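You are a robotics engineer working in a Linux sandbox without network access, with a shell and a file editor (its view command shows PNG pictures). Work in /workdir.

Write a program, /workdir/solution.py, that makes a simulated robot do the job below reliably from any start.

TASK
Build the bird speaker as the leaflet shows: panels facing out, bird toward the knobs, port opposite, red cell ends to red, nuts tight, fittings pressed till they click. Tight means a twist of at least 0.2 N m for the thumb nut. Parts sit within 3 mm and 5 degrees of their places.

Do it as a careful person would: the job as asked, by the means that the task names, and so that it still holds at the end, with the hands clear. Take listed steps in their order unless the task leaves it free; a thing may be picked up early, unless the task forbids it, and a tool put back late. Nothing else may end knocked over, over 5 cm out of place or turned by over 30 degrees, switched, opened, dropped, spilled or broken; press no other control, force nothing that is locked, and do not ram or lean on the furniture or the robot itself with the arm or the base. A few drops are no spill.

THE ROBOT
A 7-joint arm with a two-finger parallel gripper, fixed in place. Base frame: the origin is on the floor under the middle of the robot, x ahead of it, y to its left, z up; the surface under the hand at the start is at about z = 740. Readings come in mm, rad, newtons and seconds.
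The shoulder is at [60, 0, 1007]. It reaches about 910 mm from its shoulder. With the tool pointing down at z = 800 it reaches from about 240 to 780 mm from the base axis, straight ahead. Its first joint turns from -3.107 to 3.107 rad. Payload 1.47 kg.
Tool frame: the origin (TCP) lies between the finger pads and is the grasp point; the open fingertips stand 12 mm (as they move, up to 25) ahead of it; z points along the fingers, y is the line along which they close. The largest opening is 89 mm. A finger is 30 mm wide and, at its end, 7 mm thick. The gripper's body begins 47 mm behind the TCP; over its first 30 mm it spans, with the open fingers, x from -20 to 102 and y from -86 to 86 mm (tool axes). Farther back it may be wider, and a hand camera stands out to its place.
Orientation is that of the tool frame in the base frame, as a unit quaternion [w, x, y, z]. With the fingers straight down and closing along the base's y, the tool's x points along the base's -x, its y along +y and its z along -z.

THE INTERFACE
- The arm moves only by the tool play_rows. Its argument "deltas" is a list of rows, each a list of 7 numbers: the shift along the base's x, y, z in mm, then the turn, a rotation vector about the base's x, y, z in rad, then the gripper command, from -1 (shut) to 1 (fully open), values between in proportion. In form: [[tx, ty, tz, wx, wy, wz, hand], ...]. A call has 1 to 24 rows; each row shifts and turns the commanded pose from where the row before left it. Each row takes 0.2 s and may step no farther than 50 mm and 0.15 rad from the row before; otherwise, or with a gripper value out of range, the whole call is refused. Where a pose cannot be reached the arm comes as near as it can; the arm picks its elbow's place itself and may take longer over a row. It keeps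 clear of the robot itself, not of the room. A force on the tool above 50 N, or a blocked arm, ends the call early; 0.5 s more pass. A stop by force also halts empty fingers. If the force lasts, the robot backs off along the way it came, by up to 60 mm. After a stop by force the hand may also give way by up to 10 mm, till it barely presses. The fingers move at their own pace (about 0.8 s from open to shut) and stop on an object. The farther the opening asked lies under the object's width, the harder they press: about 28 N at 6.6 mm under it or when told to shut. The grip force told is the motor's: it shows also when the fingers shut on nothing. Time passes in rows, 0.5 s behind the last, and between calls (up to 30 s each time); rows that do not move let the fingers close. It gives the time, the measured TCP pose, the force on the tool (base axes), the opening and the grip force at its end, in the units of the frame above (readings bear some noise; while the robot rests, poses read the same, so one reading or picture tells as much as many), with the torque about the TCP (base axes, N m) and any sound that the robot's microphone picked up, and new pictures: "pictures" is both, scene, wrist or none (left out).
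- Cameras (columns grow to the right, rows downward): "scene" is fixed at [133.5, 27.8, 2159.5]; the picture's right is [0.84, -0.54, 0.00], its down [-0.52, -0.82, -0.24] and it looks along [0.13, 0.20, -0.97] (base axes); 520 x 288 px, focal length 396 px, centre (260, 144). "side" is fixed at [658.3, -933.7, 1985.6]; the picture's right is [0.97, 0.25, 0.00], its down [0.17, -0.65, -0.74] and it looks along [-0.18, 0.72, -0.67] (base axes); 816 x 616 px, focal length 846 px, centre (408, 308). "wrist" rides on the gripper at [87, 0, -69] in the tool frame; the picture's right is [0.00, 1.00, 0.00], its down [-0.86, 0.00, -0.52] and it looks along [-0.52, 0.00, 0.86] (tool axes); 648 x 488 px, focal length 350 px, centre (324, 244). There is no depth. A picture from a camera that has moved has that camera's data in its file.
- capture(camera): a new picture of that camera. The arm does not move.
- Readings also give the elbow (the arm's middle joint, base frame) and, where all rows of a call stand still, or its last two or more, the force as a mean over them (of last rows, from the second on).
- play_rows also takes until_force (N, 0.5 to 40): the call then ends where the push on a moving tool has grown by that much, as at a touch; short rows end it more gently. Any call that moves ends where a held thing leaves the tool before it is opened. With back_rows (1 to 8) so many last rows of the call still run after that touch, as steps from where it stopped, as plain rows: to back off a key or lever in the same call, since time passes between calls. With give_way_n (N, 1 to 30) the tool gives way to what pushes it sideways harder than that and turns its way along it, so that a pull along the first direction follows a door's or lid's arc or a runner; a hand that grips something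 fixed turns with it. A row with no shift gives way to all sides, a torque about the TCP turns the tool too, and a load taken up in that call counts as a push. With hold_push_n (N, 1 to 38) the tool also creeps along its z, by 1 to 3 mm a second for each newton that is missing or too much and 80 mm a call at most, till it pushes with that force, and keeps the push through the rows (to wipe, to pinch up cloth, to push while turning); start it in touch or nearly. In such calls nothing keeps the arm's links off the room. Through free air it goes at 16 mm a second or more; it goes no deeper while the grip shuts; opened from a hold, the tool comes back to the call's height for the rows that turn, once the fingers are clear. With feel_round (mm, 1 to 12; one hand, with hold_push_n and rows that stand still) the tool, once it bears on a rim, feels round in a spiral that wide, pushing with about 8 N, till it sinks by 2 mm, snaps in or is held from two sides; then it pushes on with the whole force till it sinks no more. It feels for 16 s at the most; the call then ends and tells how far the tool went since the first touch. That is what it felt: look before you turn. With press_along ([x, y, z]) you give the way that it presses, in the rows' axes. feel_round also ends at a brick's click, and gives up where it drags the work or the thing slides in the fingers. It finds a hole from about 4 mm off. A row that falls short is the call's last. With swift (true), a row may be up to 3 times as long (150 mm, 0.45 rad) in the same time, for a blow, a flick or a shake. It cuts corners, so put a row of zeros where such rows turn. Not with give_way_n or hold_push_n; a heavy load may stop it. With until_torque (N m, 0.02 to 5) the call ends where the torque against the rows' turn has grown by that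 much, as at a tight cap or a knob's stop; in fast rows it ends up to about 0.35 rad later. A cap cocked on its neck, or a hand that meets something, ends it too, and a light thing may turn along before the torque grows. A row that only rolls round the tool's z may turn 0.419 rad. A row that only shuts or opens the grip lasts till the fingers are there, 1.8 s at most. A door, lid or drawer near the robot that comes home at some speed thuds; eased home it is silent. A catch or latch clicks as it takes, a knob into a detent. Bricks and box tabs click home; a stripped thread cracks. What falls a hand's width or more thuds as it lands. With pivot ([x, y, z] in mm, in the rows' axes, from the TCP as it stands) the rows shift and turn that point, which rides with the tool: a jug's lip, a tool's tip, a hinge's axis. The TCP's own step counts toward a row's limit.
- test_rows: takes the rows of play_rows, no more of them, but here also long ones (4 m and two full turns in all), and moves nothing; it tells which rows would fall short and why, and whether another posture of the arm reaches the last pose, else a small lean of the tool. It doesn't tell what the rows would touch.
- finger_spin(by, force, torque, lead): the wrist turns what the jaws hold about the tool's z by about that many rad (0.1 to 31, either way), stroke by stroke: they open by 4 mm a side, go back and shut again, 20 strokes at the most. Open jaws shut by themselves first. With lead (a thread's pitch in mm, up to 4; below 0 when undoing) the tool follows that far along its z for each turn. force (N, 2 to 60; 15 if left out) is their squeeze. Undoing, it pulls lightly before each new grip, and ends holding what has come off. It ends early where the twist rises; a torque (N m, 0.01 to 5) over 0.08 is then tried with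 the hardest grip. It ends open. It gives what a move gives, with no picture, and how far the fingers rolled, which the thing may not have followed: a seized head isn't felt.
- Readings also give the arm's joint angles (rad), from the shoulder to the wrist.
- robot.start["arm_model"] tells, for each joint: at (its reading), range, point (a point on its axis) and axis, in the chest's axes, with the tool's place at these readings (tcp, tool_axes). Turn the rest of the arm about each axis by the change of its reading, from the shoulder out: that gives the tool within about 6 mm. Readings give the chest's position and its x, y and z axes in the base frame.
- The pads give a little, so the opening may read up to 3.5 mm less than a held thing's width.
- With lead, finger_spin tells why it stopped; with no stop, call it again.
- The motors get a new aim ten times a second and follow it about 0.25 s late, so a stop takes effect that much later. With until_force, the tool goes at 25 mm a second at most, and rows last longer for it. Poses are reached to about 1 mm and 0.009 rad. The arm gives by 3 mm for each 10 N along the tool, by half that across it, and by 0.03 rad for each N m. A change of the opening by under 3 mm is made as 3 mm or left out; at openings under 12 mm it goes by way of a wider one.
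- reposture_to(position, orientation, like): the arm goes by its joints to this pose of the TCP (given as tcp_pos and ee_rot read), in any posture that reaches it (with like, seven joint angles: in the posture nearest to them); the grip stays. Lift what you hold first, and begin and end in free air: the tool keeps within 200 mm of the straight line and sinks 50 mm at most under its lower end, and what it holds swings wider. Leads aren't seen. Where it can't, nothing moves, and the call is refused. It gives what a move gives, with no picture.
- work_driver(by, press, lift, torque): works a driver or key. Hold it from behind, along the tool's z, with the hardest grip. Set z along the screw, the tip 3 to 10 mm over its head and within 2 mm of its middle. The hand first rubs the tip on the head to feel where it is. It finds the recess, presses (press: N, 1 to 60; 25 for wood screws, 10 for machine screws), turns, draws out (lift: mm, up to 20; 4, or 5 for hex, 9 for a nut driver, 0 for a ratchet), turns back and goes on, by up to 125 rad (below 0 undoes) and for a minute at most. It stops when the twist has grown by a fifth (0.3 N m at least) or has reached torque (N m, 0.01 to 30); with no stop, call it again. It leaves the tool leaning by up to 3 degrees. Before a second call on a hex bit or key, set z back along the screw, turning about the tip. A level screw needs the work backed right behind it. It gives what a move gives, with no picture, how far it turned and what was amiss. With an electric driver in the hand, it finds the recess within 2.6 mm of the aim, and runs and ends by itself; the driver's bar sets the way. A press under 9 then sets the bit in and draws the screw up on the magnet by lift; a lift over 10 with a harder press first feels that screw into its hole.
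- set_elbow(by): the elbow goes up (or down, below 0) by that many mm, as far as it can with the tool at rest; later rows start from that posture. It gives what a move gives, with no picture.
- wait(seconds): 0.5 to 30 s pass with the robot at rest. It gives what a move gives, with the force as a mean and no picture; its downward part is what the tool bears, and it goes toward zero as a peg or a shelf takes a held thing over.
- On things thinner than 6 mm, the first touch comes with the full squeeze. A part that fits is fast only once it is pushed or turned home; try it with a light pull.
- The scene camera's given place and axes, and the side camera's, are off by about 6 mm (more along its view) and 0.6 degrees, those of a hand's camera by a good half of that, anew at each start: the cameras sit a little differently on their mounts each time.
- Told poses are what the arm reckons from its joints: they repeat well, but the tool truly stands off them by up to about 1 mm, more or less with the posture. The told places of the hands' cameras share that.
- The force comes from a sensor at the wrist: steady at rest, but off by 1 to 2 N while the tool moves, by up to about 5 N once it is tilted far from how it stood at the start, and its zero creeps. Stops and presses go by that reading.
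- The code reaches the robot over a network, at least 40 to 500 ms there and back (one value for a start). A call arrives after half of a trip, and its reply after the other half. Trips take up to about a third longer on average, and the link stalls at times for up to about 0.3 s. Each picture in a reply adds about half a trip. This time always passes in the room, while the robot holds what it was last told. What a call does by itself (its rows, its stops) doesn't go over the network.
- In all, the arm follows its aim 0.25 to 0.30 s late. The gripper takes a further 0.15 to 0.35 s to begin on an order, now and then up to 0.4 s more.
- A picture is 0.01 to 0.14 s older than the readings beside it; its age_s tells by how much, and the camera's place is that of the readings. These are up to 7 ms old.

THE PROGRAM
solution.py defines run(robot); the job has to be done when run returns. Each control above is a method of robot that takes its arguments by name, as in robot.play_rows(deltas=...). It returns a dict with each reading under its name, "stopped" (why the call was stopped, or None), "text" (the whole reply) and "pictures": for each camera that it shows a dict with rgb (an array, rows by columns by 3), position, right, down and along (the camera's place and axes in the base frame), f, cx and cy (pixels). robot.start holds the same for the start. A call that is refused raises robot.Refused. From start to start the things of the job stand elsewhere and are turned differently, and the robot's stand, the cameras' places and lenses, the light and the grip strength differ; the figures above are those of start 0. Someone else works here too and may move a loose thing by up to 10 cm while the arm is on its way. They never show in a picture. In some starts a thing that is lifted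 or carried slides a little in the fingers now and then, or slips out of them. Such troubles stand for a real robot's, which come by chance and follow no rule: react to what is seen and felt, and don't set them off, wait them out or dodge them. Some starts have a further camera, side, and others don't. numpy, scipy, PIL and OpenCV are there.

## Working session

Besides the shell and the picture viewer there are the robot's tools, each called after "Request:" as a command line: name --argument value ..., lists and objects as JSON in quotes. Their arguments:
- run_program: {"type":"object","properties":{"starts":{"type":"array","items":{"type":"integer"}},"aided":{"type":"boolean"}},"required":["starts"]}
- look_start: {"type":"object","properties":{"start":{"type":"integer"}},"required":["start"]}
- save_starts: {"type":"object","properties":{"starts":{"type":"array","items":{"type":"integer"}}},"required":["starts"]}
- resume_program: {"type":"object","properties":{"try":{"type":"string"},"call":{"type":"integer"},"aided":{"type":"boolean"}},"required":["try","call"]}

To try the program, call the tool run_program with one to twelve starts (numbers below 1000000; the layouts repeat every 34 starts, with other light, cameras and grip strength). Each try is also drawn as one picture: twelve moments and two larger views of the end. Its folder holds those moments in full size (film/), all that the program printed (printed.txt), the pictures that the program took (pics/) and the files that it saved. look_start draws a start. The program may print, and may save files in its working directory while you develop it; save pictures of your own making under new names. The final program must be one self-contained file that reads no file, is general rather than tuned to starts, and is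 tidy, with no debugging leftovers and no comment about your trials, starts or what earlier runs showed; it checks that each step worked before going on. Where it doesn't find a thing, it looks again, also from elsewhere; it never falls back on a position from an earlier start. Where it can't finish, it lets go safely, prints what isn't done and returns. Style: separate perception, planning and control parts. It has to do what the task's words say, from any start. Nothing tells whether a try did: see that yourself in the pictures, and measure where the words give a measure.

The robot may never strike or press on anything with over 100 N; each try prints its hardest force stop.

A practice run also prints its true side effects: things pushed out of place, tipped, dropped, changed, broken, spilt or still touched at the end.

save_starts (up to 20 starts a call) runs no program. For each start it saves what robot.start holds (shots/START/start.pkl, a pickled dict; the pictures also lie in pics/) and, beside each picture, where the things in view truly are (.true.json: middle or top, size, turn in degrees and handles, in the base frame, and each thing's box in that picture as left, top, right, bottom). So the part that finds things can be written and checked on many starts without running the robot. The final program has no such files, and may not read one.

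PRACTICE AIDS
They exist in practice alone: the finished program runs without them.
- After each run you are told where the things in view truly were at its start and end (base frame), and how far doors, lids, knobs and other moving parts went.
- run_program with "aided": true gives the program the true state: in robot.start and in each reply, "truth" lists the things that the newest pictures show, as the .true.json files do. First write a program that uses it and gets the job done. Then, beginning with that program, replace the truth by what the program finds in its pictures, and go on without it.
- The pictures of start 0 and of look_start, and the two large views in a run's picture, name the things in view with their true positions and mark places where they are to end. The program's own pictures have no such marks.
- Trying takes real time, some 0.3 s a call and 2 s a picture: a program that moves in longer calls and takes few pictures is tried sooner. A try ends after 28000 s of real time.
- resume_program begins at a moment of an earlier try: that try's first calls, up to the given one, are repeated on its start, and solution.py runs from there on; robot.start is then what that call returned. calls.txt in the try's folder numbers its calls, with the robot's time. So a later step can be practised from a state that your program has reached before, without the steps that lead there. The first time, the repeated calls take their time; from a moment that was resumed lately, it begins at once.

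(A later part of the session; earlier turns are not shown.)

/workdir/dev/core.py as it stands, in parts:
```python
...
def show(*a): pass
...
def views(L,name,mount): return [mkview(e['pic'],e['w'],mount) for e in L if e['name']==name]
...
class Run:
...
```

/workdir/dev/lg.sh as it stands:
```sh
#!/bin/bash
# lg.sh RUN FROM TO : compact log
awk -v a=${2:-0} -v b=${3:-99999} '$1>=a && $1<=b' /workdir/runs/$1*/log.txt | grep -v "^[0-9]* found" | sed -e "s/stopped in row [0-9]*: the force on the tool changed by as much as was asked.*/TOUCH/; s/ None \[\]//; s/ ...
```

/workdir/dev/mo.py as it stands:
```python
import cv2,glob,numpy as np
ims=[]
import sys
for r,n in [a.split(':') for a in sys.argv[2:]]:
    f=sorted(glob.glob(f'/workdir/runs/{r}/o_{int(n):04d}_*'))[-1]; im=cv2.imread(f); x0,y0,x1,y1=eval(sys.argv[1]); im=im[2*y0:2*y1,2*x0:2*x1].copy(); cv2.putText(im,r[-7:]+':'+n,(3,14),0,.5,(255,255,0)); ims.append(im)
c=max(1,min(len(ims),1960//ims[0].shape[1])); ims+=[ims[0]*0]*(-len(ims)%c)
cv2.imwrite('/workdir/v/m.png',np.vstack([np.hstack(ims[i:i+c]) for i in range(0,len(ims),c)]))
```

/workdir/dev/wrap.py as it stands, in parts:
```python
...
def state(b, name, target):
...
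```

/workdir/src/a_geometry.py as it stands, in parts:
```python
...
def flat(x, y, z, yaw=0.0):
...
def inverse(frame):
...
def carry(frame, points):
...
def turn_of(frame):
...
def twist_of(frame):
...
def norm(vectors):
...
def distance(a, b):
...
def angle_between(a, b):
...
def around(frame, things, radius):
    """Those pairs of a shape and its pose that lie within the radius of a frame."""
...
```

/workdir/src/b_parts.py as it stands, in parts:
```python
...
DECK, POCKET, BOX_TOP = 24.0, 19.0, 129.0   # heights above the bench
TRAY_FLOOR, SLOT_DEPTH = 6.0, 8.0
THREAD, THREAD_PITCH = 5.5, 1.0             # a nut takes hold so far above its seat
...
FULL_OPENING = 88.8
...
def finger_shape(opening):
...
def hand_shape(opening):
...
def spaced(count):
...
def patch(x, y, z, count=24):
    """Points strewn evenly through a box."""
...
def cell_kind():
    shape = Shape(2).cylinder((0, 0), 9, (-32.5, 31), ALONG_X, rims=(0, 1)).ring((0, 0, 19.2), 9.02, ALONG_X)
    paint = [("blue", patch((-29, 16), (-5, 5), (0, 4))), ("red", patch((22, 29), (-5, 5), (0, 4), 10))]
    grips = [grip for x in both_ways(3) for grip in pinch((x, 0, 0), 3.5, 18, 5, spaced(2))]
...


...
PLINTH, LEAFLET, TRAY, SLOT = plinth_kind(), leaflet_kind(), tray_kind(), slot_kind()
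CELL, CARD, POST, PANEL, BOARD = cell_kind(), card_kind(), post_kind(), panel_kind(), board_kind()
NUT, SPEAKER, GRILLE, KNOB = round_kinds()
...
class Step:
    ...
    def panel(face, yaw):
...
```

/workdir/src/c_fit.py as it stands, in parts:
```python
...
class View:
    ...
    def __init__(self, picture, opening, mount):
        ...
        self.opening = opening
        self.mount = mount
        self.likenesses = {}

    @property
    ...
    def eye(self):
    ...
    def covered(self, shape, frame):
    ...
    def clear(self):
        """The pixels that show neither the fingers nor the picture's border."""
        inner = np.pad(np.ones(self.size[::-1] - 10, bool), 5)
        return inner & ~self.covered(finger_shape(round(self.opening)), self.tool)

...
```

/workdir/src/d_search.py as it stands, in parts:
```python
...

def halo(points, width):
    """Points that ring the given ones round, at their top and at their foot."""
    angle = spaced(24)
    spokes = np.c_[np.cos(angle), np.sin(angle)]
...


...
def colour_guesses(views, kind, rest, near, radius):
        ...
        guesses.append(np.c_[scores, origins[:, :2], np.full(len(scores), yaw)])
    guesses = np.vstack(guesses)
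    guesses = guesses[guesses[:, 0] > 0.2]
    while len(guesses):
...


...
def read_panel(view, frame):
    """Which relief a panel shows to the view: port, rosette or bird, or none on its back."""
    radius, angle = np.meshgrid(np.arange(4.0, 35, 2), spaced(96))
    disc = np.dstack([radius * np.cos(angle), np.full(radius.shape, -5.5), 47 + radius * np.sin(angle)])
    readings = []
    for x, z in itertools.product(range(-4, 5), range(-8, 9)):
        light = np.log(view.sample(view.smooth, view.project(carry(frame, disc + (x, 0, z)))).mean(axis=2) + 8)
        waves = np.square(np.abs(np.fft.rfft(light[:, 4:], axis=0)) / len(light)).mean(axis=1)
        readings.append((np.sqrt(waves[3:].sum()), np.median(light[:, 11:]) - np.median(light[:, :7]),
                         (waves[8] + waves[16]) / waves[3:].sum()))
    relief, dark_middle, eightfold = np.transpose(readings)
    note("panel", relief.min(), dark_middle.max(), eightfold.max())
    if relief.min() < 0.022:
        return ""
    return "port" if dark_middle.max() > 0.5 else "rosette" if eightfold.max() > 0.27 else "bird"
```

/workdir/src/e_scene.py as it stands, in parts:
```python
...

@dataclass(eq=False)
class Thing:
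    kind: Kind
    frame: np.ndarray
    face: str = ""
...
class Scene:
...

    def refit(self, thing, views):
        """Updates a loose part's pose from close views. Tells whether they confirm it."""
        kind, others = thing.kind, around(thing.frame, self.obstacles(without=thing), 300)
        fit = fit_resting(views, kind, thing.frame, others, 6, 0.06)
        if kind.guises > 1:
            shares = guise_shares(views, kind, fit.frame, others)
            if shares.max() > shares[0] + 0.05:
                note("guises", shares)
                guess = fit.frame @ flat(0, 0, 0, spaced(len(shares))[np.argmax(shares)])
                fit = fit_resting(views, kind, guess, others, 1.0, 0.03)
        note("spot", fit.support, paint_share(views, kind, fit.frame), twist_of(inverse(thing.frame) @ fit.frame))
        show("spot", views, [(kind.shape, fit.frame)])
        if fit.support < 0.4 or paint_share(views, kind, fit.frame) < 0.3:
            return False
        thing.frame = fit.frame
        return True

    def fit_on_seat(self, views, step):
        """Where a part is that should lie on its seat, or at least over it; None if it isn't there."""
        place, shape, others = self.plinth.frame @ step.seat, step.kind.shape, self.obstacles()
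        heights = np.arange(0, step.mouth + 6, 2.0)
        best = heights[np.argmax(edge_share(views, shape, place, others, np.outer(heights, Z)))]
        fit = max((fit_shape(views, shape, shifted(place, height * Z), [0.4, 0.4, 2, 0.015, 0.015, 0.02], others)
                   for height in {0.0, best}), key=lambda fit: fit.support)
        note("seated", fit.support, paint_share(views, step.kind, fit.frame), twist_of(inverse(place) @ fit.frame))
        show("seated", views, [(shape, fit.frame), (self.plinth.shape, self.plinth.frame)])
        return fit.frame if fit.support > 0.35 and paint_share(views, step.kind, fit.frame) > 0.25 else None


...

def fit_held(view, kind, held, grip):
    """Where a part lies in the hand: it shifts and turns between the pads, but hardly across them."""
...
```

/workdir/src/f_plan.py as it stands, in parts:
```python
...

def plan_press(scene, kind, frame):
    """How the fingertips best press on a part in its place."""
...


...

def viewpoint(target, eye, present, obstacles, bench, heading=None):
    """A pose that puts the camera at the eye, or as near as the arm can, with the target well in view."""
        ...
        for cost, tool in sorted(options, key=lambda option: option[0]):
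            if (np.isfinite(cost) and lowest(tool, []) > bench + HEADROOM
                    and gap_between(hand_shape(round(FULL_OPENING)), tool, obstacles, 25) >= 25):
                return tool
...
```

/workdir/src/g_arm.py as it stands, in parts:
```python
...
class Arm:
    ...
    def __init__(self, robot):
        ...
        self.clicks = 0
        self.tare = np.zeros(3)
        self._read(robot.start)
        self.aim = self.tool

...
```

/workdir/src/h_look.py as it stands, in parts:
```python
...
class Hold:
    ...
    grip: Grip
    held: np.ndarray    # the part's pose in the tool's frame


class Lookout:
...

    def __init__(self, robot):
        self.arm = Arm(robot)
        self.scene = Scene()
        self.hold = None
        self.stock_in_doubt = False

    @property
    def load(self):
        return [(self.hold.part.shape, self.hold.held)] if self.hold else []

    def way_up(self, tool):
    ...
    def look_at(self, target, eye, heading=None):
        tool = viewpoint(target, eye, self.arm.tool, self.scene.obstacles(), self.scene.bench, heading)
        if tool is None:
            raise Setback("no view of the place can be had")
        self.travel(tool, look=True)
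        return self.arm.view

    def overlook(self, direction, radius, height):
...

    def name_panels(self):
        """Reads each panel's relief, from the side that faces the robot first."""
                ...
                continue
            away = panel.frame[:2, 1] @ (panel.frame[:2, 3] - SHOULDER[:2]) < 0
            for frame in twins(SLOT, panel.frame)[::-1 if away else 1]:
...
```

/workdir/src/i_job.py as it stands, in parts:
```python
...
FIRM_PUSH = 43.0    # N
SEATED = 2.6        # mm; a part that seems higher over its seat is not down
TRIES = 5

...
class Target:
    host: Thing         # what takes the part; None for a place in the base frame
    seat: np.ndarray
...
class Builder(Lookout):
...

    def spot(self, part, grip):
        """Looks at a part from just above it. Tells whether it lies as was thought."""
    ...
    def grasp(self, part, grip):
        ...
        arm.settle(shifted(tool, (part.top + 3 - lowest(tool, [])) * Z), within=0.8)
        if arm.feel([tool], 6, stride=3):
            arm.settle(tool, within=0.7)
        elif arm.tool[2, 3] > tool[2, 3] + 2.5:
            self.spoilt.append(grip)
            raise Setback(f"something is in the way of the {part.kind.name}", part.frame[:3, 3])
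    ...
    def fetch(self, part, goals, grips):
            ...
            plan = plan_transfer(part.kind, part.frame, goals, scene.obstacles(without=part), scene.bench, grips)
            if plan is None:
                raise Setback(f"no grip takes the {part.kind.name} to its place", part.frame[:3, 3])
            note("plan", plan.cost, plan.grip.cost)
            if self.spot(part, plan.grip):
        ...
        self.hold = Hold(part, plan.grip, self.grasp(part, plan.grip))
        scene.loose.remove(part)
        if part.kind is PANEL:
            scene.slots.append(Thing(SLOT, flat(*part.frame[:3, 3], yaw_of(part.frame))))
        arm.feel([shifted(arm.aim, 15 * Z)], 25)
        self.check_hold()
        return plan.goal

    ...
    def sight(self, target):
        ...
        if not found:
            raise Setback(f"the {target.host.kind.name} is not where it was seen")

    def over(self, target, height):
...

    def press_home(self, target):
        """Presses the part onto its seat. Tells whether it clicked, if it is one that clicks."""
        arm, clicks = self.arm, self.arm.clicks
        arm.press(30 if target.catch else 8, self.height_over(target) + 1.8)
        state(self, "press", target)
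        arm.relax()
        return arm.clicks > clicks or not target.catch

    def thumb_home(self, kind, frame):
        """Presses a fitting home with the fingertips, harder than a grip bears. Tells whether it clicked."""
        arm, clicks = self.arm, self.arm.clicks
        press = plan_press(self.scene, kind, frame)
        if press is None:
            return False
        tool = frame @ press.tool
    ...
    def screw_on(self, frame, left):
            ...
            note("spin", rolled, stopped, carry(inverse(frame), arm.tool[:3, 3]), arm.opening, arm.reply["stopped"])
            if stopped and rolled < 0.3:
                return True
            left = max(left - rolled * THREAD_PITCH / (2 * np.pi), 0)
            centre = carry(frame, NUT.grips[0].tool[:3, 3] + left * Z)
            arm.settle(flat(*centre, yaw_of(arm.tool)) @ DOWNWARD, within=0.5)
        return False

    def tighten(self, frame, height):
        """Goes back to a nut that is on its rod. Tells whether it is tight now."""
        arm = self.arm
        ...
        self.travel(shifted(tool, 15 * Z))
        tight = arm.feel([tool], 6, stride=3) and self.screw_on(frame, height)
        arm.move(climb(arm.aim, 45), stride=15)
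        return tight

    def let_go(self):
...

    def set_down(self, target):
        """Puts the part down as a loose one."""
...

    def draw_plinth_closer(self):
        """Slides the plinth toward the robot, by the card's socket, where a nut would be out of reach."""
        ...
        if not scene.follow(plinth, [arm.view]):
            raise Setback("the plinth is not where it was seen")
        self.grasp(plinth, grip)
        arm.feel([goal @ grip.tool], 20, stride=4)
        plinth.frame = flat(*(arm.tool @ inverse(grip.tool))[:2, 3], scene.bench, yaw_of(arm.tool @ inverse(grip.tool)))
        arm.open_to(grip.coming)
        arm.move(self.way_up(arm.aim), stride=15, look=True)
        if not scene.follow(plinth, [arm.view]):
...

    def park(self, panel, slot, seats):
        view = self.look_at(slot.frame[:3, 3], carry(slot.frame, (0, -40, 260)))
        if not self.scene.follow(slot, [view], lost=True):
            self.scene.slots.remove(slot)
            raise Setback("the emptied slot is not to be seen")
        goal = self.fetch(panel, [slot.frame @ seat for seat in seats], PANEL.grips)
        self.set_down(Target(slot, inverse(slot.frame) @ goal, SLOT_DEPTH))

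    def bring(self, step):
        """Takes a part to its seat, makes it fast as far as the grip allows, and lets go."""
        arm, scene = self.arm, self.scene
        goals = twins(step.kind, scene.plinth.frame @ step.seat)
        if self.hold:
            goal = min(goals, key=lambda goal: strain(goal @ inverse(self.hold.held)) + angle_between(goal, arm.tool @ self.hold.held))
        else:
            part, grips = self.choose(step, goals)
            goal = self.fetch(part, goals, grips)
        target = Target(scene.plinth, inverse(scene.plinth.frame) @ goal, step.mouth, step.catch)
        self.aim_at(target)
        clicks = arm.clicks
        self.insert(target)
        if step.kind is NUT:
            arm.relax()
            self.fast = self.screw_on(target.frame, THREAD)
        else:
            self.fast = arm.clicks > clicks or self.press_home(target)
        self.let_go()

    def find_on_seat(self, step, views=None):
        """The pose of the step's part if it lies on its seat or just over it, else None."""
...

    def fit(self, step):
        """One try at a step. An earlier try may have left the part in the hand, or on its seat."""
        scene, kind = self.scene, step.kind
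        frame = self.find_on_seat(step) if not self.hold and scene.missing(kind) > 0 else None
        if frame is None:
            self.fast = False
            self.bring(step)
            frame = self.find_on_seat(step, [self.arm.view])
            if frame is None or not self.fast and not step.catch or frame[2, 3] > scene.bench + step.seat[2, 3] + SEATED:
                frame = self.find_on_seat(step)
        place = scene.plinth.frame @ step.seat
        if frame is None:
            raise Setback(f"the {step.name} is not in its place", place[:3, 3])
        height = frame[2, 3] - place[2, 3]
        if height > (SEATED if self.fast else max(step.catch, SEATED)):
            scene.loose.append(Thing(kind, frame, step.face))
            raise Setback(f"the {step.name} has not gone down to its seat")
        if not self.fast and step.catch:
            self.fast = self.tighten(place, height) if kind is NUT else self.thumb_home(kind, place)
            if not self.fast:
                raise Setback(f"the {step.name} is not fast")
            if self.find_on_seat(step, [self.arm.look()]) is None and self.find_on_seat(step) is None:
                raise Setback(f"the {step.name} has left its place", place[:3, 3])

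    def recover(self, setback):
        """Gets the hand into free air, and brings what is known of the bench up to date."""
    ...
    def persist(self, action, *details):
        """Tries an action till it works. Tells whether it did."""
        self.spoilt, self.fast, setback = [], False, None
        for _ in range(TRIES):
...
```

View /workdir/v/m.png

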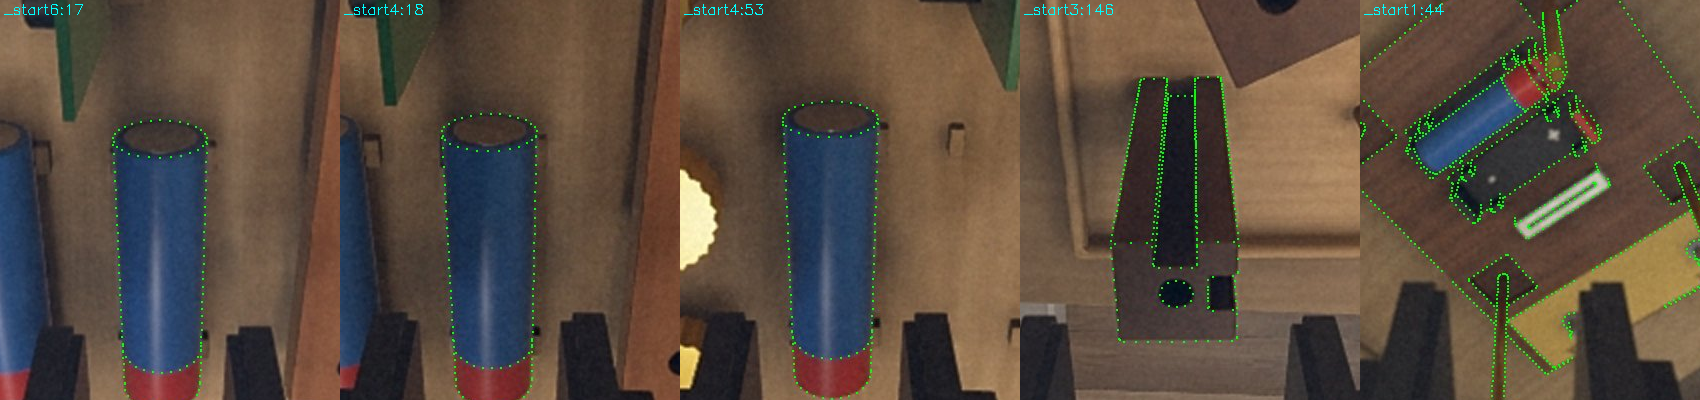

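```bash
cd /workdir; W=125 dev/lg.sh 018_start2 228 296 | grep -v "stayed"; echo; W=125 dev/lg.sh 018_start7 228 284 | grep -v "stayed"; python3 dev/mo.py 170,60,490,400 018_start2:248 018_start2:253 018_start7:245
```

```text
229 down [0.1 -0.3 -0.1 | 3 -1 3] [-0.1 -0.7 3.2] c3 w8.0
232 press [-0.0 -1.4 -0.2 | -8 -0 0] [-0.4 0.3 7.9] c3 w8.0
238 plinth 0.66 [-0.1 -0.3 -0.0 | -0 0 -0]
238 seated 0.87 0.88 [-0.0 -0.1 0.8 | 9 -1 2]
238 ===== 8 bird panel t 555.80
240 slot 0.84 [-0.1 1.5 0.0 | 0 -0 2]
240 plan 1.82 1.50
241 spot 0.78 0.83 [0.6 -0.1 -0.0 | -1 0 -6]
246 grip 8.00 27.70 [1. 1. 0.6] [-0.1 0.5 -0.2 | -5 -2 4]
248 held 0.58 [-0.2 0.1 0.1 | -1 1 1]
248 slot 0.09 [-0.3 -22.8 -0.0 | -0 -0 -149]
248 SETBACK the slot is not where it was seen None
252 plinth 0.56 [0.2 0.5 0.4 | -0 0 1]
254 held 0.85 [-0.1 0.0 0.1 | -1 2 2]
254 plinth 0.63 [-0.5 -0.1 0.1 | -0 0 0]
255 held 0.84 [-0.2 -0.0 0.1 | -2 2 3]
255 plinth 0.64 [0.3 0.1 0.2 | -0 0 -1]
258 aimed [0.1 -0.1 96.1 | 1 1 1] [0. 0. 0.] c3 w8.0
259 down [-0.2 0.1 19.9 | -1 -2 1] [-0.1 -0.3 1.1] c3 w8.0 row 22: the force on the tool changed by as much 
260 round [0.5 0.1 19.9 | 1 -1 -6] [-0.3 0.6 3.4] c3 w8.0
261 down [0.6 0.3 19.9 | 1 -1 -6] [-0.4 0.2 1.7] c3 w8.0 row 4: the force on the tool changed by as much a
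262 round [0.5 -0.1 20.0 | 2 -0 -2] [-0.3 0.8 3.2] c3 w8.0
263 down [0.5 0.2 20.0 | 2 -0 -4] [-0.2 0.3 1.6] c3 w8.0 row 3: the force on the tool changed by as much a
264 round [0.4 0.3 19.9 | 5 -2 -3] [-0.5 0.7 4. ] c3 w8.0
266 down [0.6 0.3 19.9 | 3 -2 -3] [0. 0.3 1.1] c3 w8.0 row 4: the force on the tool changed by as much a
267 round [0.1 -0.1 19.9 | 2 -1 2] [0.2 0.3 3.5] c3 w8.0
268 down [0.4 -0.3 19.8 | 0 -4 3] [0.1 0.2 1.5] c3 w8.0 row 3: the force on the tool changed by as much a
269 round [-0.0 -0.1 19.9 | 2 -1 2] [-0.5 -0.3 3.7] c3 w8.0
270 down [-0.1 0.3 19.8 | 2 -1 2] [-0.3 -0.5 1.6] c3 w8.0 row 3: the force on the tool changed by as much a
271 round [0.7 0.3 19.7 | 1 -3 -2] [-1. 0. 3.5] c3 w8.0
271 SETBACK the panel does not go in None
275 plinth 0.56 [0.1 -0.1 0.4 | -0 0 1]
277 held 0.80 [-0.0 -0.0 0.1 | -1 1 2]
277 plinth 0.62 [-0.2 0.1 0.2 | -0 0 -1]
278 held 0.85 [-0.1 0.0 0.1 | -1 1 1]
278 plinth 0.64 [-0.0 -0.2 0.3 | -0 0 1]
280 aimed [-0.1 0.3 96.9 | -2 1 1] [0. 0. 0.] c3 w8.0
281 down [0.6 0.5 19.8 | 4 -5 0] [0. 0.2 0.9] c3 w8.0 row 22: the force on the tool changed by as much 
282 round [0.6 0.6 19.8 | 7 -2 -0] [-0.1 0.6 3.5] c3 w8.0
283 down [1.1 0.3 19.7 | 4 -5 0] [0.1 0.4 1.8] c3 w8.0 row 3: the force on the tool changed by as much a
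284 round [0.5 0.2 19.9 | 5 -1 2] [0.1 0.6 3.4] c3 w8.0
285 down [0.6 0.4 19.9 | 5 -1 2] [0.2 0.6 1.9] c3 w8.0 row 4: the force on the tool changed by as much a
286 round [-0.0 0.5 20.0 | 6 2 -1] [0.4 0.5 3.2] c3 w8.0
287 down [-0.2 0.4 20.0 | 3 3 -0] [0.3 0.2 1.3] c3 w8.0 row 4: the force on the tool changed by as much a
288 round [0.6 0.3 19.9 | 2 1 -2] [0.4 0.7 3.1] c3 w8.0
289 down [0.6 0.5 20.1 | 4 1 -0] [0.1 0.5 1.7] c3 w8.0 row 3: the force on the tool changed by as much a
290 round [0.2 0.2 19.7 | 0 -2 -3] [-1.5 0. 5.2] c3 w8.0
292 down [0.4 0.7 19.7 | 2 -3 -4] [-0.3 0.1 1.7] c3 w8.0 row 4: the force on the tool changed by as much a
293 round [0.1 1.2 20.0 | 7 2 -3] [-0.5 0.6 3.5] c3 w8.0
293 SETBACK the panel does not go in None

228 aimed [0.5 -0.2 97.3 | -5 -2 -1] [0. 0. 0.] c3 w8.0
230 down [-0.8 -0.2 0.3 | -2 -1 -1] [ 0.1 -0.6 3.9] c3 w8.0
232 press [-0.8 0.2 0.3 | -2 -1 -1] [-0.9 -0.1 7.3] c3 w8.0
237 plinth 0.64 [-0.0 0.3 -0.0 | 0 0 1]
237 seated 0.74 0.79 [-0.0 0.0 0.0 | -6 -4 2]
237 ===== 8 bird panel t 506.90
238 slot 0.80 [-0.0 0.1 -0.0 | -0 -0 1]
238 plan 1.84 1.50
239 spot 0.68 0.75 [0.6 -3.6 -0.0 | -25 -0 -6]
243 grip 8.00 27.80 [0.4 0.2 0.8] [0.4 0.2 -0.4 | -2 -3 -0]
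245 held 0.71 [-0.3 0.1 0.4 | -2 2 3]
245 slot 0.00 [-0.0 0.0 0.0 | -0 -0 0]
245 SETBACK the slot is not where it was seen None
249 plinth 0.56 [-0.2 -0.2 0.2 | 0 0 -1]
250 held 0.77 [-0.2 -0.1 0.4 | -2 3 3]
250 plinth 0.60 [-0.2 -0.4 -0.1 | -0 -0 1]
251 held 0.79 [-0.2 -0.1 0.4 | -2 4 3]
251 plinth 0.59 [-0.1 -0.4 -0.0 | -0 -0 -2]
259 aimed [-105.3 21.0 111.6 | 1 1 5] [0. 0. 0.] c3 w8.0 out of reach approached as far as the arm can: row 1 (row 1
261 down [-103.4 21.1 16.2 | 0 -4 4] [-0.1 0.3 0.9] c3 w8.0 row 2: the force on the tool changed by as much a
262 round [-103.6 20.7 16.0 | -3 -5 4] [-0.9 1.4 4.7] c3 w8.0
264 down [-103.6 20.9 16.2 | -3 -0 3] [-0.1 0.3 1.8] c3 w8.0 row 4: the force on the tool changed by as much a
265 round [-102.9 21.5 15.5 | -0 -10 7] [-0.3 1.1 4.2] c3 w8.0
267 down [-103.3 21.4 15.8 | 1 -6 6] [-0.3 0.4 1.1] c3 w8.0 row 4: the force on the tool changed by as much a
268 round [-104.3 23.8 9.1 | 4 -4 3] [-4.4 1.1 3.7] c3 w8.0
271 down [-104.4 24.2 7.4 | 4 -4 3] [-2.7 0.5 0.6] c3 w8.0 row 4: the force on the tool changed by as much a
272 round [-104.3 23.9 6.9 | 4 -8 8] [-2.9 0.9 3.1] c3 w8.0
275 down [-104.2 23.9 7.0 | 2 -5 6] [-2.3 -0.1 1.8] c3 w8.0 row 3: the force on the tool changed by as much a
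276 round [-104.8 24.2 7.4 | 6 1 6] [-2.1 -0.8 4.2] c3 w8.0
280 down [-104.3 24.0 7.2 | 4 -1 6] [-1.2 -0.5 0.8] c3 w8.0 row 4: the force on the tool changed by as much a
281 round [-103.4 24.0 6.9 | 2 -5 3] [-0.9 0.6 3.3] c3 w8.0
281 SETBACK the panel does not go in NoneTraceback (most recent call last):
  File "/workdir/dev/mo.py", line 5, in <module>
    f=sorted(glob.glob(f'/workdir/runs/{r}/o_{int(n):04d}_*'))[-1]; im=cv2.imread(f); x0,y0,x1,y1=eval(sys.argv[1]); im=im[2*y0:2*y1,2*x0:2*x1].copy(); cv2.putText(im,r[-7:]+':'+n,(3,14),0,.5,(255,255,0)); ims.append(im)
      ~~~~~~~~~~~~~~~~~~~~~~~~~~~~~~~~~~~~~~~~~~~~~~~~~~~~~~~~^^^^
IndexError: list index out of range
```

View /workdir/v/m.png

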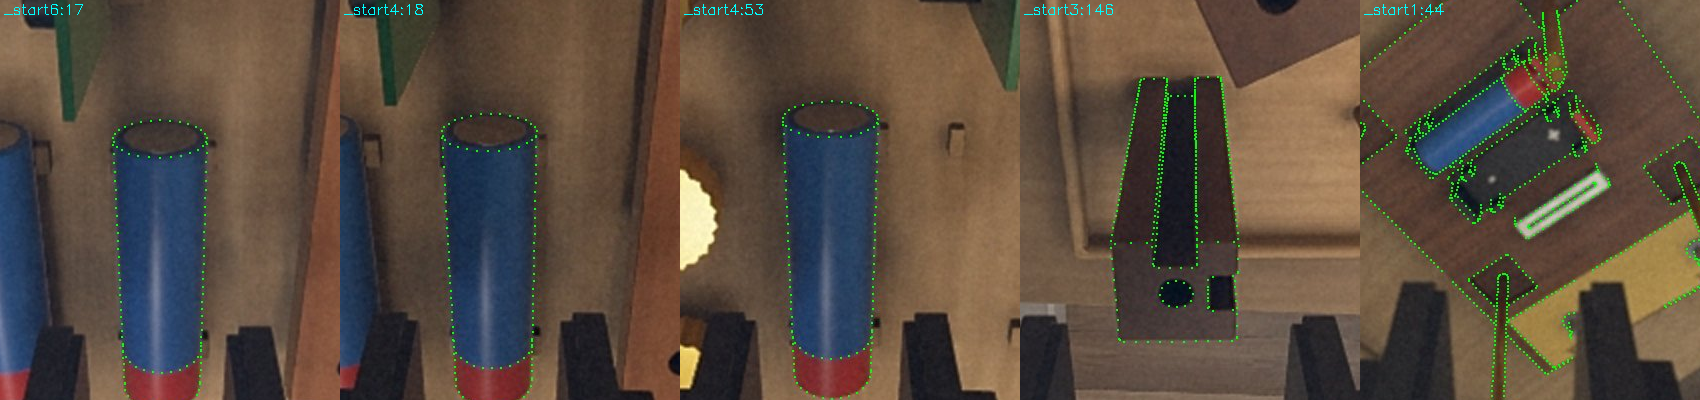

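```bash
cd /workdir; grep -h "^20[5-9] " runs/018_start2/log.txt | cut -c1-100; python3 - <<'E'
def sub(f,a,b,n=1):
    s=open(f).read(); assert a in s,(f,a); open(f,'w').write(s.replace(a,b,n))
def cut(f,a,b,new):
    s=open(f).read(); i=s.index(a); j=s.index(b,i); open(f,'w').write(s[:i]+new+s[j:])
sub('src/b_parts.py','[("blue", patch((-29, 16), (-5, 5), (0, 4))), ("red", patch((22, 29), (-5, 5), (0, 4), 10))]','[("blue", patch((-29, 16), (-5, 5), (6, 7.5))), ("red", patch((22, 29), (-5, 5), (6, 7.5), 10))]')
f='src/c_fit.py'
sub(f,'''        self.mount = mount
''','''        self.mount = mount
        self.carried = []       # shapes that ride with the tool and hide the bench, with their poses in it
''')
sub(f,'''        """The pixels that show neither the fingers nor the picture's border."""
        inner = np.pad(np.ones(self.size[::-1] - 10, bool), 5)
        return inner & ~self.covered(finger_shape(round(self.opening)), self.tool)''','''        """The pixels that show neither the fingers, nor what they carry, nor the picture's border."""
        clear = np.pad(np.ones(self.size[::-1] - 10, bool), 5)
        for shape, held in [(finger_shape(round(self.opening)), np.eye(4)), *self.carried]:
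            clear &= ~self.covered(shape, self.tool @ held)
        return clear''')
f='src/e_scene.py'
sub(f,'''        if fit.support < 0.4 or paint_share(views, kind, fit.frame) < 0.3:
''','''        if not is_there(views, kind, fit):
''')
sub(f,'''fit.frame if fit.support > 0.35 and paint_share(views, step.kind, fit.frame) > 0.25 else None''','''fit.frame if is_there(views, step.kind, fit) else None''')
sub(f,'''def fit_held(''','''def is_there(views, kind, fit):
    """Whether edges and colours together bear a fit out."""
    paint = paint_share(views, kind, fit.frame)
    return paint > 0.12 and fit.support > 0.3 and fit.support * (0.5 + paint) > 0.42


def fit_held(''')
f='src/f_plan.py'
sub(f,'def viewpoint(target, eye, present, obstacles, bench, heading=None):','def viewpoint(scene, target, eye, present, load, heading=None):')
sub(f,'''lowest(tool, []) > bench + HEADROOM
                    and gap_between(hand_shape(round(FULL_OPENING)), tool, obstacles, 25) >= 25''','''lowest(tool, load) > scene.bench + HEADROOM
                    and gap_between(hand_shape(round(FULL_OPENING)), tool, scene.obstacles(), 25) >= 25''')
sub(f,'''def plan_press(''','''def plan_goal(scene, kind, grip, held, goals):
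    """The goal to which a part is best brought as it lies in the hand, or None."""
    grip = replace(grip, tool=inverse(held))
    costs = [strain(goal @ grip.tool) for goal in goals]
    costs = [cost + visit_cost(goal @ grip.tool, grip, grip.going, kind.shape, scene.obstacles(), scene.bench)
             if np.isfinite(cost) else cost for cost, goal in zip(costs, goals)]
    return goals[np.argmin(costs)] if np.isfinite(min(costs, default=np.inf)) else None


def plan_press(''')
f='src/g_arm.py'
sub(f,'''                break
        self.tare =''','''                break
        if norm(miss) > 2.5:
            raise Setback("the arm does not get to its place")
        self.tare =''')
f='src/h_look.py'
sub(f,'viewpoint(target, eye, self.arm.tool, self.scene.obstacles(), self.scene.bench, heading)','viewpoint(self.scene, target, eye, self.arm.tool, self.load, heading)')
sub(f,'''        self.travel(tool, look=True)
        return self.arm.view''','''        self.travel(tool, look=True)
        self.arm.view.carried = self.load
        return self.arm.view''')
sub(f,'''    held: np.ndarray    # the part's pose in the tool's frame
''','''    held: np.ndarray    # the part's pose in the tool's frame
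    tries: int = 0      # how often it has been aimed at its seat
''')
sub(f,'''    def name_panels(self):''','''    def find_slot(self, slot):
        view = self.look_at(slot.frame[:3, 3], carry(slot.frame, (0, -40, 260)))
        if not self.scene.follow(slot, [view], lost=True):
            self.scene.slots.remove(slot)
            raise Setback("the emptied slot is not to be seen")

    def name_panels(self):''')
f='src/i_job.py'
sub(f,"    host: Thing         # what takes the part; None for a place in the base frame","    host: Thing         # the plinth, or None for a place in the base frame")
sub(f,'''        scene.loose.remove(part)
        if part.kind is PANEL:''','''        part.frame = arm.tool @ self.hold.held
        scene.loose.remove(part)
        if part.kind is PANEL:''')
sub(f,'''        self.check_hold()
        return plan.goal''','''        self.fast_at = arm.clicks
        self.check_hold()
        return plan.goal''')
sub(f,'''            raise Setback(f"the {target.host.kind.name} is not where it was seen")
''','''            raise Setback("the plinth is not where it was seen")
        slide = hold.held @ hold.grip.tool
        if norm(slide[:3, 3]) > 3 or norm(turn_of(slide)) > 0.05 or self.scene.plinth.frame is None:
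            if plan_goal(self.scene, hold.part.kind, hold.grip, hold.held, [target.frame]) is None:
                raise Setback(f"the {hold.part.kind.name} has slid too far in the fingers")
'''.replace(' or self.scene.plinth.frame is None',''))
cut(f,'    def set_down','    def draw_plinth','''    def set_down(self, frame, mouth):
        """Puts the part down as a loose one."""
        target = Target(None, frame, mouth)
        self.aim_at(target)
        self.insert(target)
        self.press_home(target)
        part = self.let_go()
        part.frame = frame
        self.scene.loose.append(part)
        self.scene.slots = [slot for slot in self.scene.slots if distance(slot.frame, frame) > 30]

    def put_back(self):
        """Puts the part down where it was taken; a panel goes into the nearest slot that will do."""
        hold, scene = self.hold, self.scene
        if hold.part.kind is not PANEL:
            return self.set_down(hold.part.frame, TRAY_PEGS)
        for slot in sorted(scene.slots, key=lambda slot: norm(slot.frame[:2, 3] - SHOULDER[:2])):
            if plan_goal(scene, PANEL, hold.grip, hold.held, twins(SLOT, slot.frame)) is not None:
                self.find_slot(slot)
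                goal = plan_goal(scene, PANEL, hold.grip, hold.held, twins(SLOT, slot.frame))
                if goal is not None:
                    return self.set_down(goal, SLOT_DEPTH)
        raise Setback("no slot takes the panel")

''')
cut(f,'    def park(','    def find_on_seat','''    def park(self, panel, slot, seats):
        self.find_slot(slot)
        self.set_down(self.fetch(panel, [slot.frame @ seat for seat in seats], PANEL.grips), SLOT_DEPTH)

    def bring(self, step):
        """Takes a part to its seat, makes it fast as far as the grip allows, and lets go."""
        arm, scene, hold = self.arm, self.scene, self.hold
        goals = twins(step.kind, scene.plinth.frame @ step.seat)
        goal = plan_goal(scene, step.kind, hold.grip, hold.held, goals) if hold and hold.tries != 2 else None
        if goal is None:
            if hold:
                hold.tries += 1
                self.put_back()
            part, grips = self.choose(step, goals)
            goal = self.fetch(part, goals, grips)
        self.hold.tries += 1
        target = Target(scene.plinth, inverse(scene.plinth.frame) @ goal, step.mouth, step.catch)
        self.aim_at(target)
        self.insert(target)
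        if step.kind is NUT:
            arm.relax()
            self.screw_on(target.frame, THREAD)
        elif not self.fast:
            self.press_home(target)
        self.let_go()

''')
cut(f,'    def fit(self','    def recover','''    def fit(self, step):
        """One try at a step. An earlier try may have left the part in the hand, or on its seat."""
        scene, kind = self.scene, step.kind
        frame = self.find_on_seat(step) if not self.hold and scene.missing(kind) > 0 else None
        limit = step.catch + SEATED
        if frame is None:
            self.bring(step)
            frame = self.find_on_seat(step, [self.arm.view])
            if frame is None or frame[2, 3] > scene.bench + step.seat[2, 3] + limit:
                frame = self.find_on_seat(step)
        place = scene.plinth.frame @ step.seat
        if frame is None:
            raise Setback(f"the {step.name} is not in its place", place[:3, 3])
        height = frame[2, 3] - place[2, 3]
        if height > limit:
            scene.loose.append(Thing(kind, frame, step.face))
            raise Setback(f"the {step.name} has not gone down to its seat")
        if step.catch and not self.fast:
            self.tighten(place, height) if kind is NUT else self.thumb_home(kind, place)
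            if not self.fast:
                raise Setback(f"the {step.name} is not fast")
            if self.find_on_seat(step, [self.arm.look()]) is None and self.find_on_seat(step) is None:
                raise Setback(f"the {step.name} has left its place", place[:3, 3])

''')
sub(f,'''        self.spoilt, self.fast, setback = [], False, None''','''        self.spoilt, self.fast_at, setback = [], self.arm.clicks, None''')
sub(f,'''    def spot(self''','''    def __init__(self, robot):
        super().__init__(robot)
        self.spoilt = []    # grips that met an obstacle in this step
        self.fast_at = 0    # the count of clicks and tight stops when the part was taken

    @property
    def fast(self):
        return self.arm.clicks > self.fast_at

    def spot(self''')
cut(f,'    def press_home','    def thumb_home','''    def press_home(self, target):
        """Presses the part onto its seat, till it clicks or the fingers begin to slide on it."""
        self.arm.press(30 if target.catch else 8, self.height_over(target) + 1.8)
        state(self, "press", target)
        self.arm.relax()

''')
sub(f,'''harder than a grip bears. Tells whether it clicked."""
        arm, clicks = self.arm, self.arm.clicks''','''harder than a grip bears."""
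        arm = self.arm''')
sub(f,'''        if press is None:
            return False''','''        if press is None:
            raise Setback(f"the fingertips cannot get at the {kind.name}")''')
sub(f,'''        return arm.clicks > clicks
''','')
sub(f,'''            if stopped and rolled < 0.3:
                return True''','''            if stopped and rolled < 0.3:
                arm.clicks += 1
                return''')
sub(f,'''within=0.5)
        return False
''','''within=0.5)
''')
sub(f,'''"""Goes back to a nut that is on its rod. Tells whether it is tight now."""''','''"""Goes back to a nut that is on its rod, and screws it down."""''')
sub(f,'''        if plan is None:
            return False
        tool = shifted''','''        if plan is None:
            raise Setback("the fingers cannot get at the nut")
        tool = shifted''')
sub(f,'''        tight = arm.feel([tool], 6, stride=3) and self.screw_on(frame, height)
        arm.move(climb(arm.aim, 45), stride=15)
        return tight
''','''        if arm.feel([tool], 6, stride=3):
            self.screw_on(frame, height)
        arm.move(climb(arm.aim, 45), stride=15)
''')
sub(f,'SEATED = 2.6 ','SEATED = 3.5 ')
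sub(f,'TRIES = 5','TRIES = 6')
sub('src/b_parts.py','TRAY_FLOOR, SLOT_DEPTH = 6.0, 8.0','TRAY_FLOOR, SLOT_DEPTH, TRAY_PEGS = 6.0, 8.0, 20.0')
E
python3 dev/build.py; sed -n '/def bring/,/def recover/p' src/i_job.py | head -5; python3 dev/mo.py 200,120,450,340 018_start2:209
```

```text
206 spot 0.78 0.91 [-0.0 -2.0 -0.0 | -21 -0 -5]
206 panel 0.03 1.11 0.06
207 spot 0.76 0.91 [0.1 0.1 0.0 | -1 -0 -0]
207 panel 0.08 0.07 0.48
208 spot 0.77 0.91 [0.5 -0.6 0.0 | -5 0 -1]
208 panel 0.07 0.06 0.57
209 spot 0.46 0.00 [0.7 -0.7 0.0 | -43 0 -0]
209 SETBACK a panel is not where it was seen [151.99 763.09 745.47]
    def bring(self, step):
        """Takes a part to its seat, makes it fast as far as the grip allows, and lets go."""
        arm, scene, hold = self.arm, self.scene, self.hold
        goals = twins(step.kind, scene.plinth.frame @ step.seat)
        goal = plan_goal(scene, step.kind, hold.grip, hold.held, goals) if hold and hold.tries != 2 else None
```

View /workdir/v/m.png

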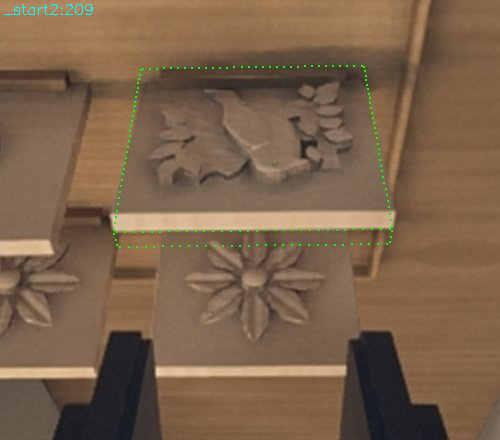

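```bash
cd /workdir; python3 - <<'E'
def sub(f,a,b,n=1):
    s=open(f).read(); assert a in s,(f,a); open(f,'w').write(s.replace(a,b,n))
def cut(f,a,b,new):
    s=open(f).read(); i=s.index(a); j=s.index(b,i) if b else len(s); open(f,'w').write(s[:i]+new+s[j:])
f='src/e_scene.py'
cut(f,'    def refit(self','    def fit_on_seat','''    def refit(self, thing, views):
        """Updates a loose part's pose from close views. Tells whether they confirm it."""
        kind, others = thing.kind, around(thing.frame, self.obstacles(without=thing), 300)
        fit = fit_resting(views, kind, thing.frame, others, 6, 0.06)
        if kind.guises > 1:
            shares = guise_shares(views, kind, fit.frame, others)
            if shares.max() > shares[0] + 0.05:
                note("guises", shares)
                guess = fit.frame @ flat(0, 0, 0, spaced(len(shares))[np.argmax(shares)])
                fit = fit_resting(views, kind, guess, others, 1.0, 0.03)
        rest = flat(0, 0, thing.frame[2, 3])
        for _, frame in find(views, kind, rest, thing.frame[:3, 3], 25, others=others):
            if kind is PANEL:
                frame = min(twins(SLOT, frame), key=lambda twin: angle_between(twin, thing.frame))
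            afresh = fit_resting(views, kind, frame, others, 1.0, 0.03)
            trace("afresh", merit(views, kind, fit), merit(views, kind, afresh), twist_of(inverse(fit.frame) @ afresh.frame))
            if merit(views, kind, afresh) > merit(views, kind, fit) + 0.1:
                note("afresh", merit(views, kind, fit), merit(views, kind, afresh))
                fit = afresh
        note("spot", fit.support, paint_share(views, kind, fit.frame), twist_of(inverse(thing.frame) @ fit.frame))
        show("spot", views, [(kind.shape, fit.frame)])
        if merit(views, kind, fit) < BORNE_OUT:
            return False
        thing.frame = fit.frame
        return True

''')
sub(f,'fit.frame if is_there(views, step.kind, fit) else None','fit.frame if merit(views, step.kind, fit) >= BORNE_OUT else None')
cut(f,'def is_there','def fit_held','''def merit(views, kind, fit):
    """How well edges and colours together bear a fit out."""
    paint = paint_share(views, kind, fit.frame)
    return fit.support * (0.5 + paint) if paint > 0.12 and fit.support > 0.3 else 0.0


''')
sub(f,'''

@dataclass(eq=False)
class Thing''','''
BORNE_OUT = 0.42    # the least merit of a fit that is believed


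@dataclass(eq=False)
class Thing''')
f='src/d_search.py'
sub(f,'"""Which relief a panel shows to the view: port, rosette or bird, or none on its back."""','"""How much relief the near side of a panel shows, and which one it is."""')
cut(f,'    if relief.min() < 0.022',None,'''    return relief.min(), "port" if dark_middle.max() > 0.5 else "rosette" if eightfold.max() > 0.27 else "bird"
''')
f='src/h_look.py'
cut(f,'            away = panel.frame',None,'''            readings = []
            for frame in sorted(twins(SLOT, panel.frame), key=lambda frame: frame[:2, 1] @ (SHOULDER - frame[:3, 3])[:2]):
                view = self.look_at(carry(frame, (0, 0, 55)), carry(frame, (0, -170, 260)))
                panel.frame = frame
                if not self.scene.refit(panel, [view]):
                    raise Setback("a panel is not where it was seen", frame[:3, 3])
                readings.append((*read_panel(view, panel.frame), panel.frame))
                if readings[-1][0] > PLAIN_BACK:
                    break
            _, panel.face, panel.frame = max(readings, key=lambda reading: reading[0])
''')
sub('src/d_search.py','''

def halo(''','''
PLAIN_BACK = 0.022  # a panel's back shows less relief than this


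def halo(''')
sub('src/d_search.py','''    guesses = np.vstack(guesses)
''','''    guesses = np.vstack(guesses)
''')
E
cat > /tmp/a.py <<'E'
exec(open('/workdir/dev/core.py').read())
K={k.name:k for k in (*PARTS,TRAY,SLOT,PLINTH,LEAFLET)}
def scene_at(R,built):
    st=[s for s in R.states if s['built']==built][0]; S=Scene(); th=lambda d: d and Thing(**dict(d,kind=K[d['kind']]))
    S.bench=st['bench']; S.plinth=th(st['plinth']); S.leaflet=th(st['leaflet'])
    for k in ('loose','trays','slots'): setattr(S,k,[th(d) for d in st[k]])
    for s in S.to_do[:built]: S.build(s)
    return S
E
cat /tmp/a.py | tail -n +2 >> dev/core.py; cat > /tmp/a.py <<'E'
exec(open('/workdir/dev/core.py').read())
def note(*a): print(*[x if isinstance(x,str) else np.round(x,2) for x in a])
trace=note
for run,built,n,xy in (('018_start2',7,209,(152,763)),('018_start6',0,17,(628,218)),('018_start3',5,146,(-90,614)),('018_start4',1,53,(416,227))):
    R=Run(run); S=scene_at(R,built); t=min(S.loose,key=lambda t:norm(t.frame[:2,3]-xy)); t0=time.time(); print(S.refit(t,[R.view(n)]),'%.1fs'%(time.time()-t0))
E
python3 /tmp/a.py; python3 dev/build.py
```

```text
afresh 0.0 0.67 [ 2.38  7.65 -0.15 -0.01 -0.   -0.  ]
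afresh 0.0 0.67
spot 0.47 0.91 [ 1.69  8.32  0.18  0.03 -0.   -0.  ]
True 0.2s
afresh 0.95 0.94 [ 0.03  0.01 -0.08 -0.   -0.   -0.  ]
spot 0.74 0.78 [ 0.27 -0.07 -0.07 -0.   -0.01  0.  ]
True 0.3s
afresh 0.53 0.4 [-9.92 -3.41  0.16  0.01 -0.   -0.1 ]
spot 0.69 0.26 [ 0.05 -0.67 -0.16 -0.   -0.    0.02]
True 0.9s
afresh 0.91 0.91 [ 0.02 -0.   -0.05  0.   -0.    0.  ]
spot 0.69 0.82 [-0.1   0.01 -0.06  0.    0.    0.  ]
True 0.3s
```

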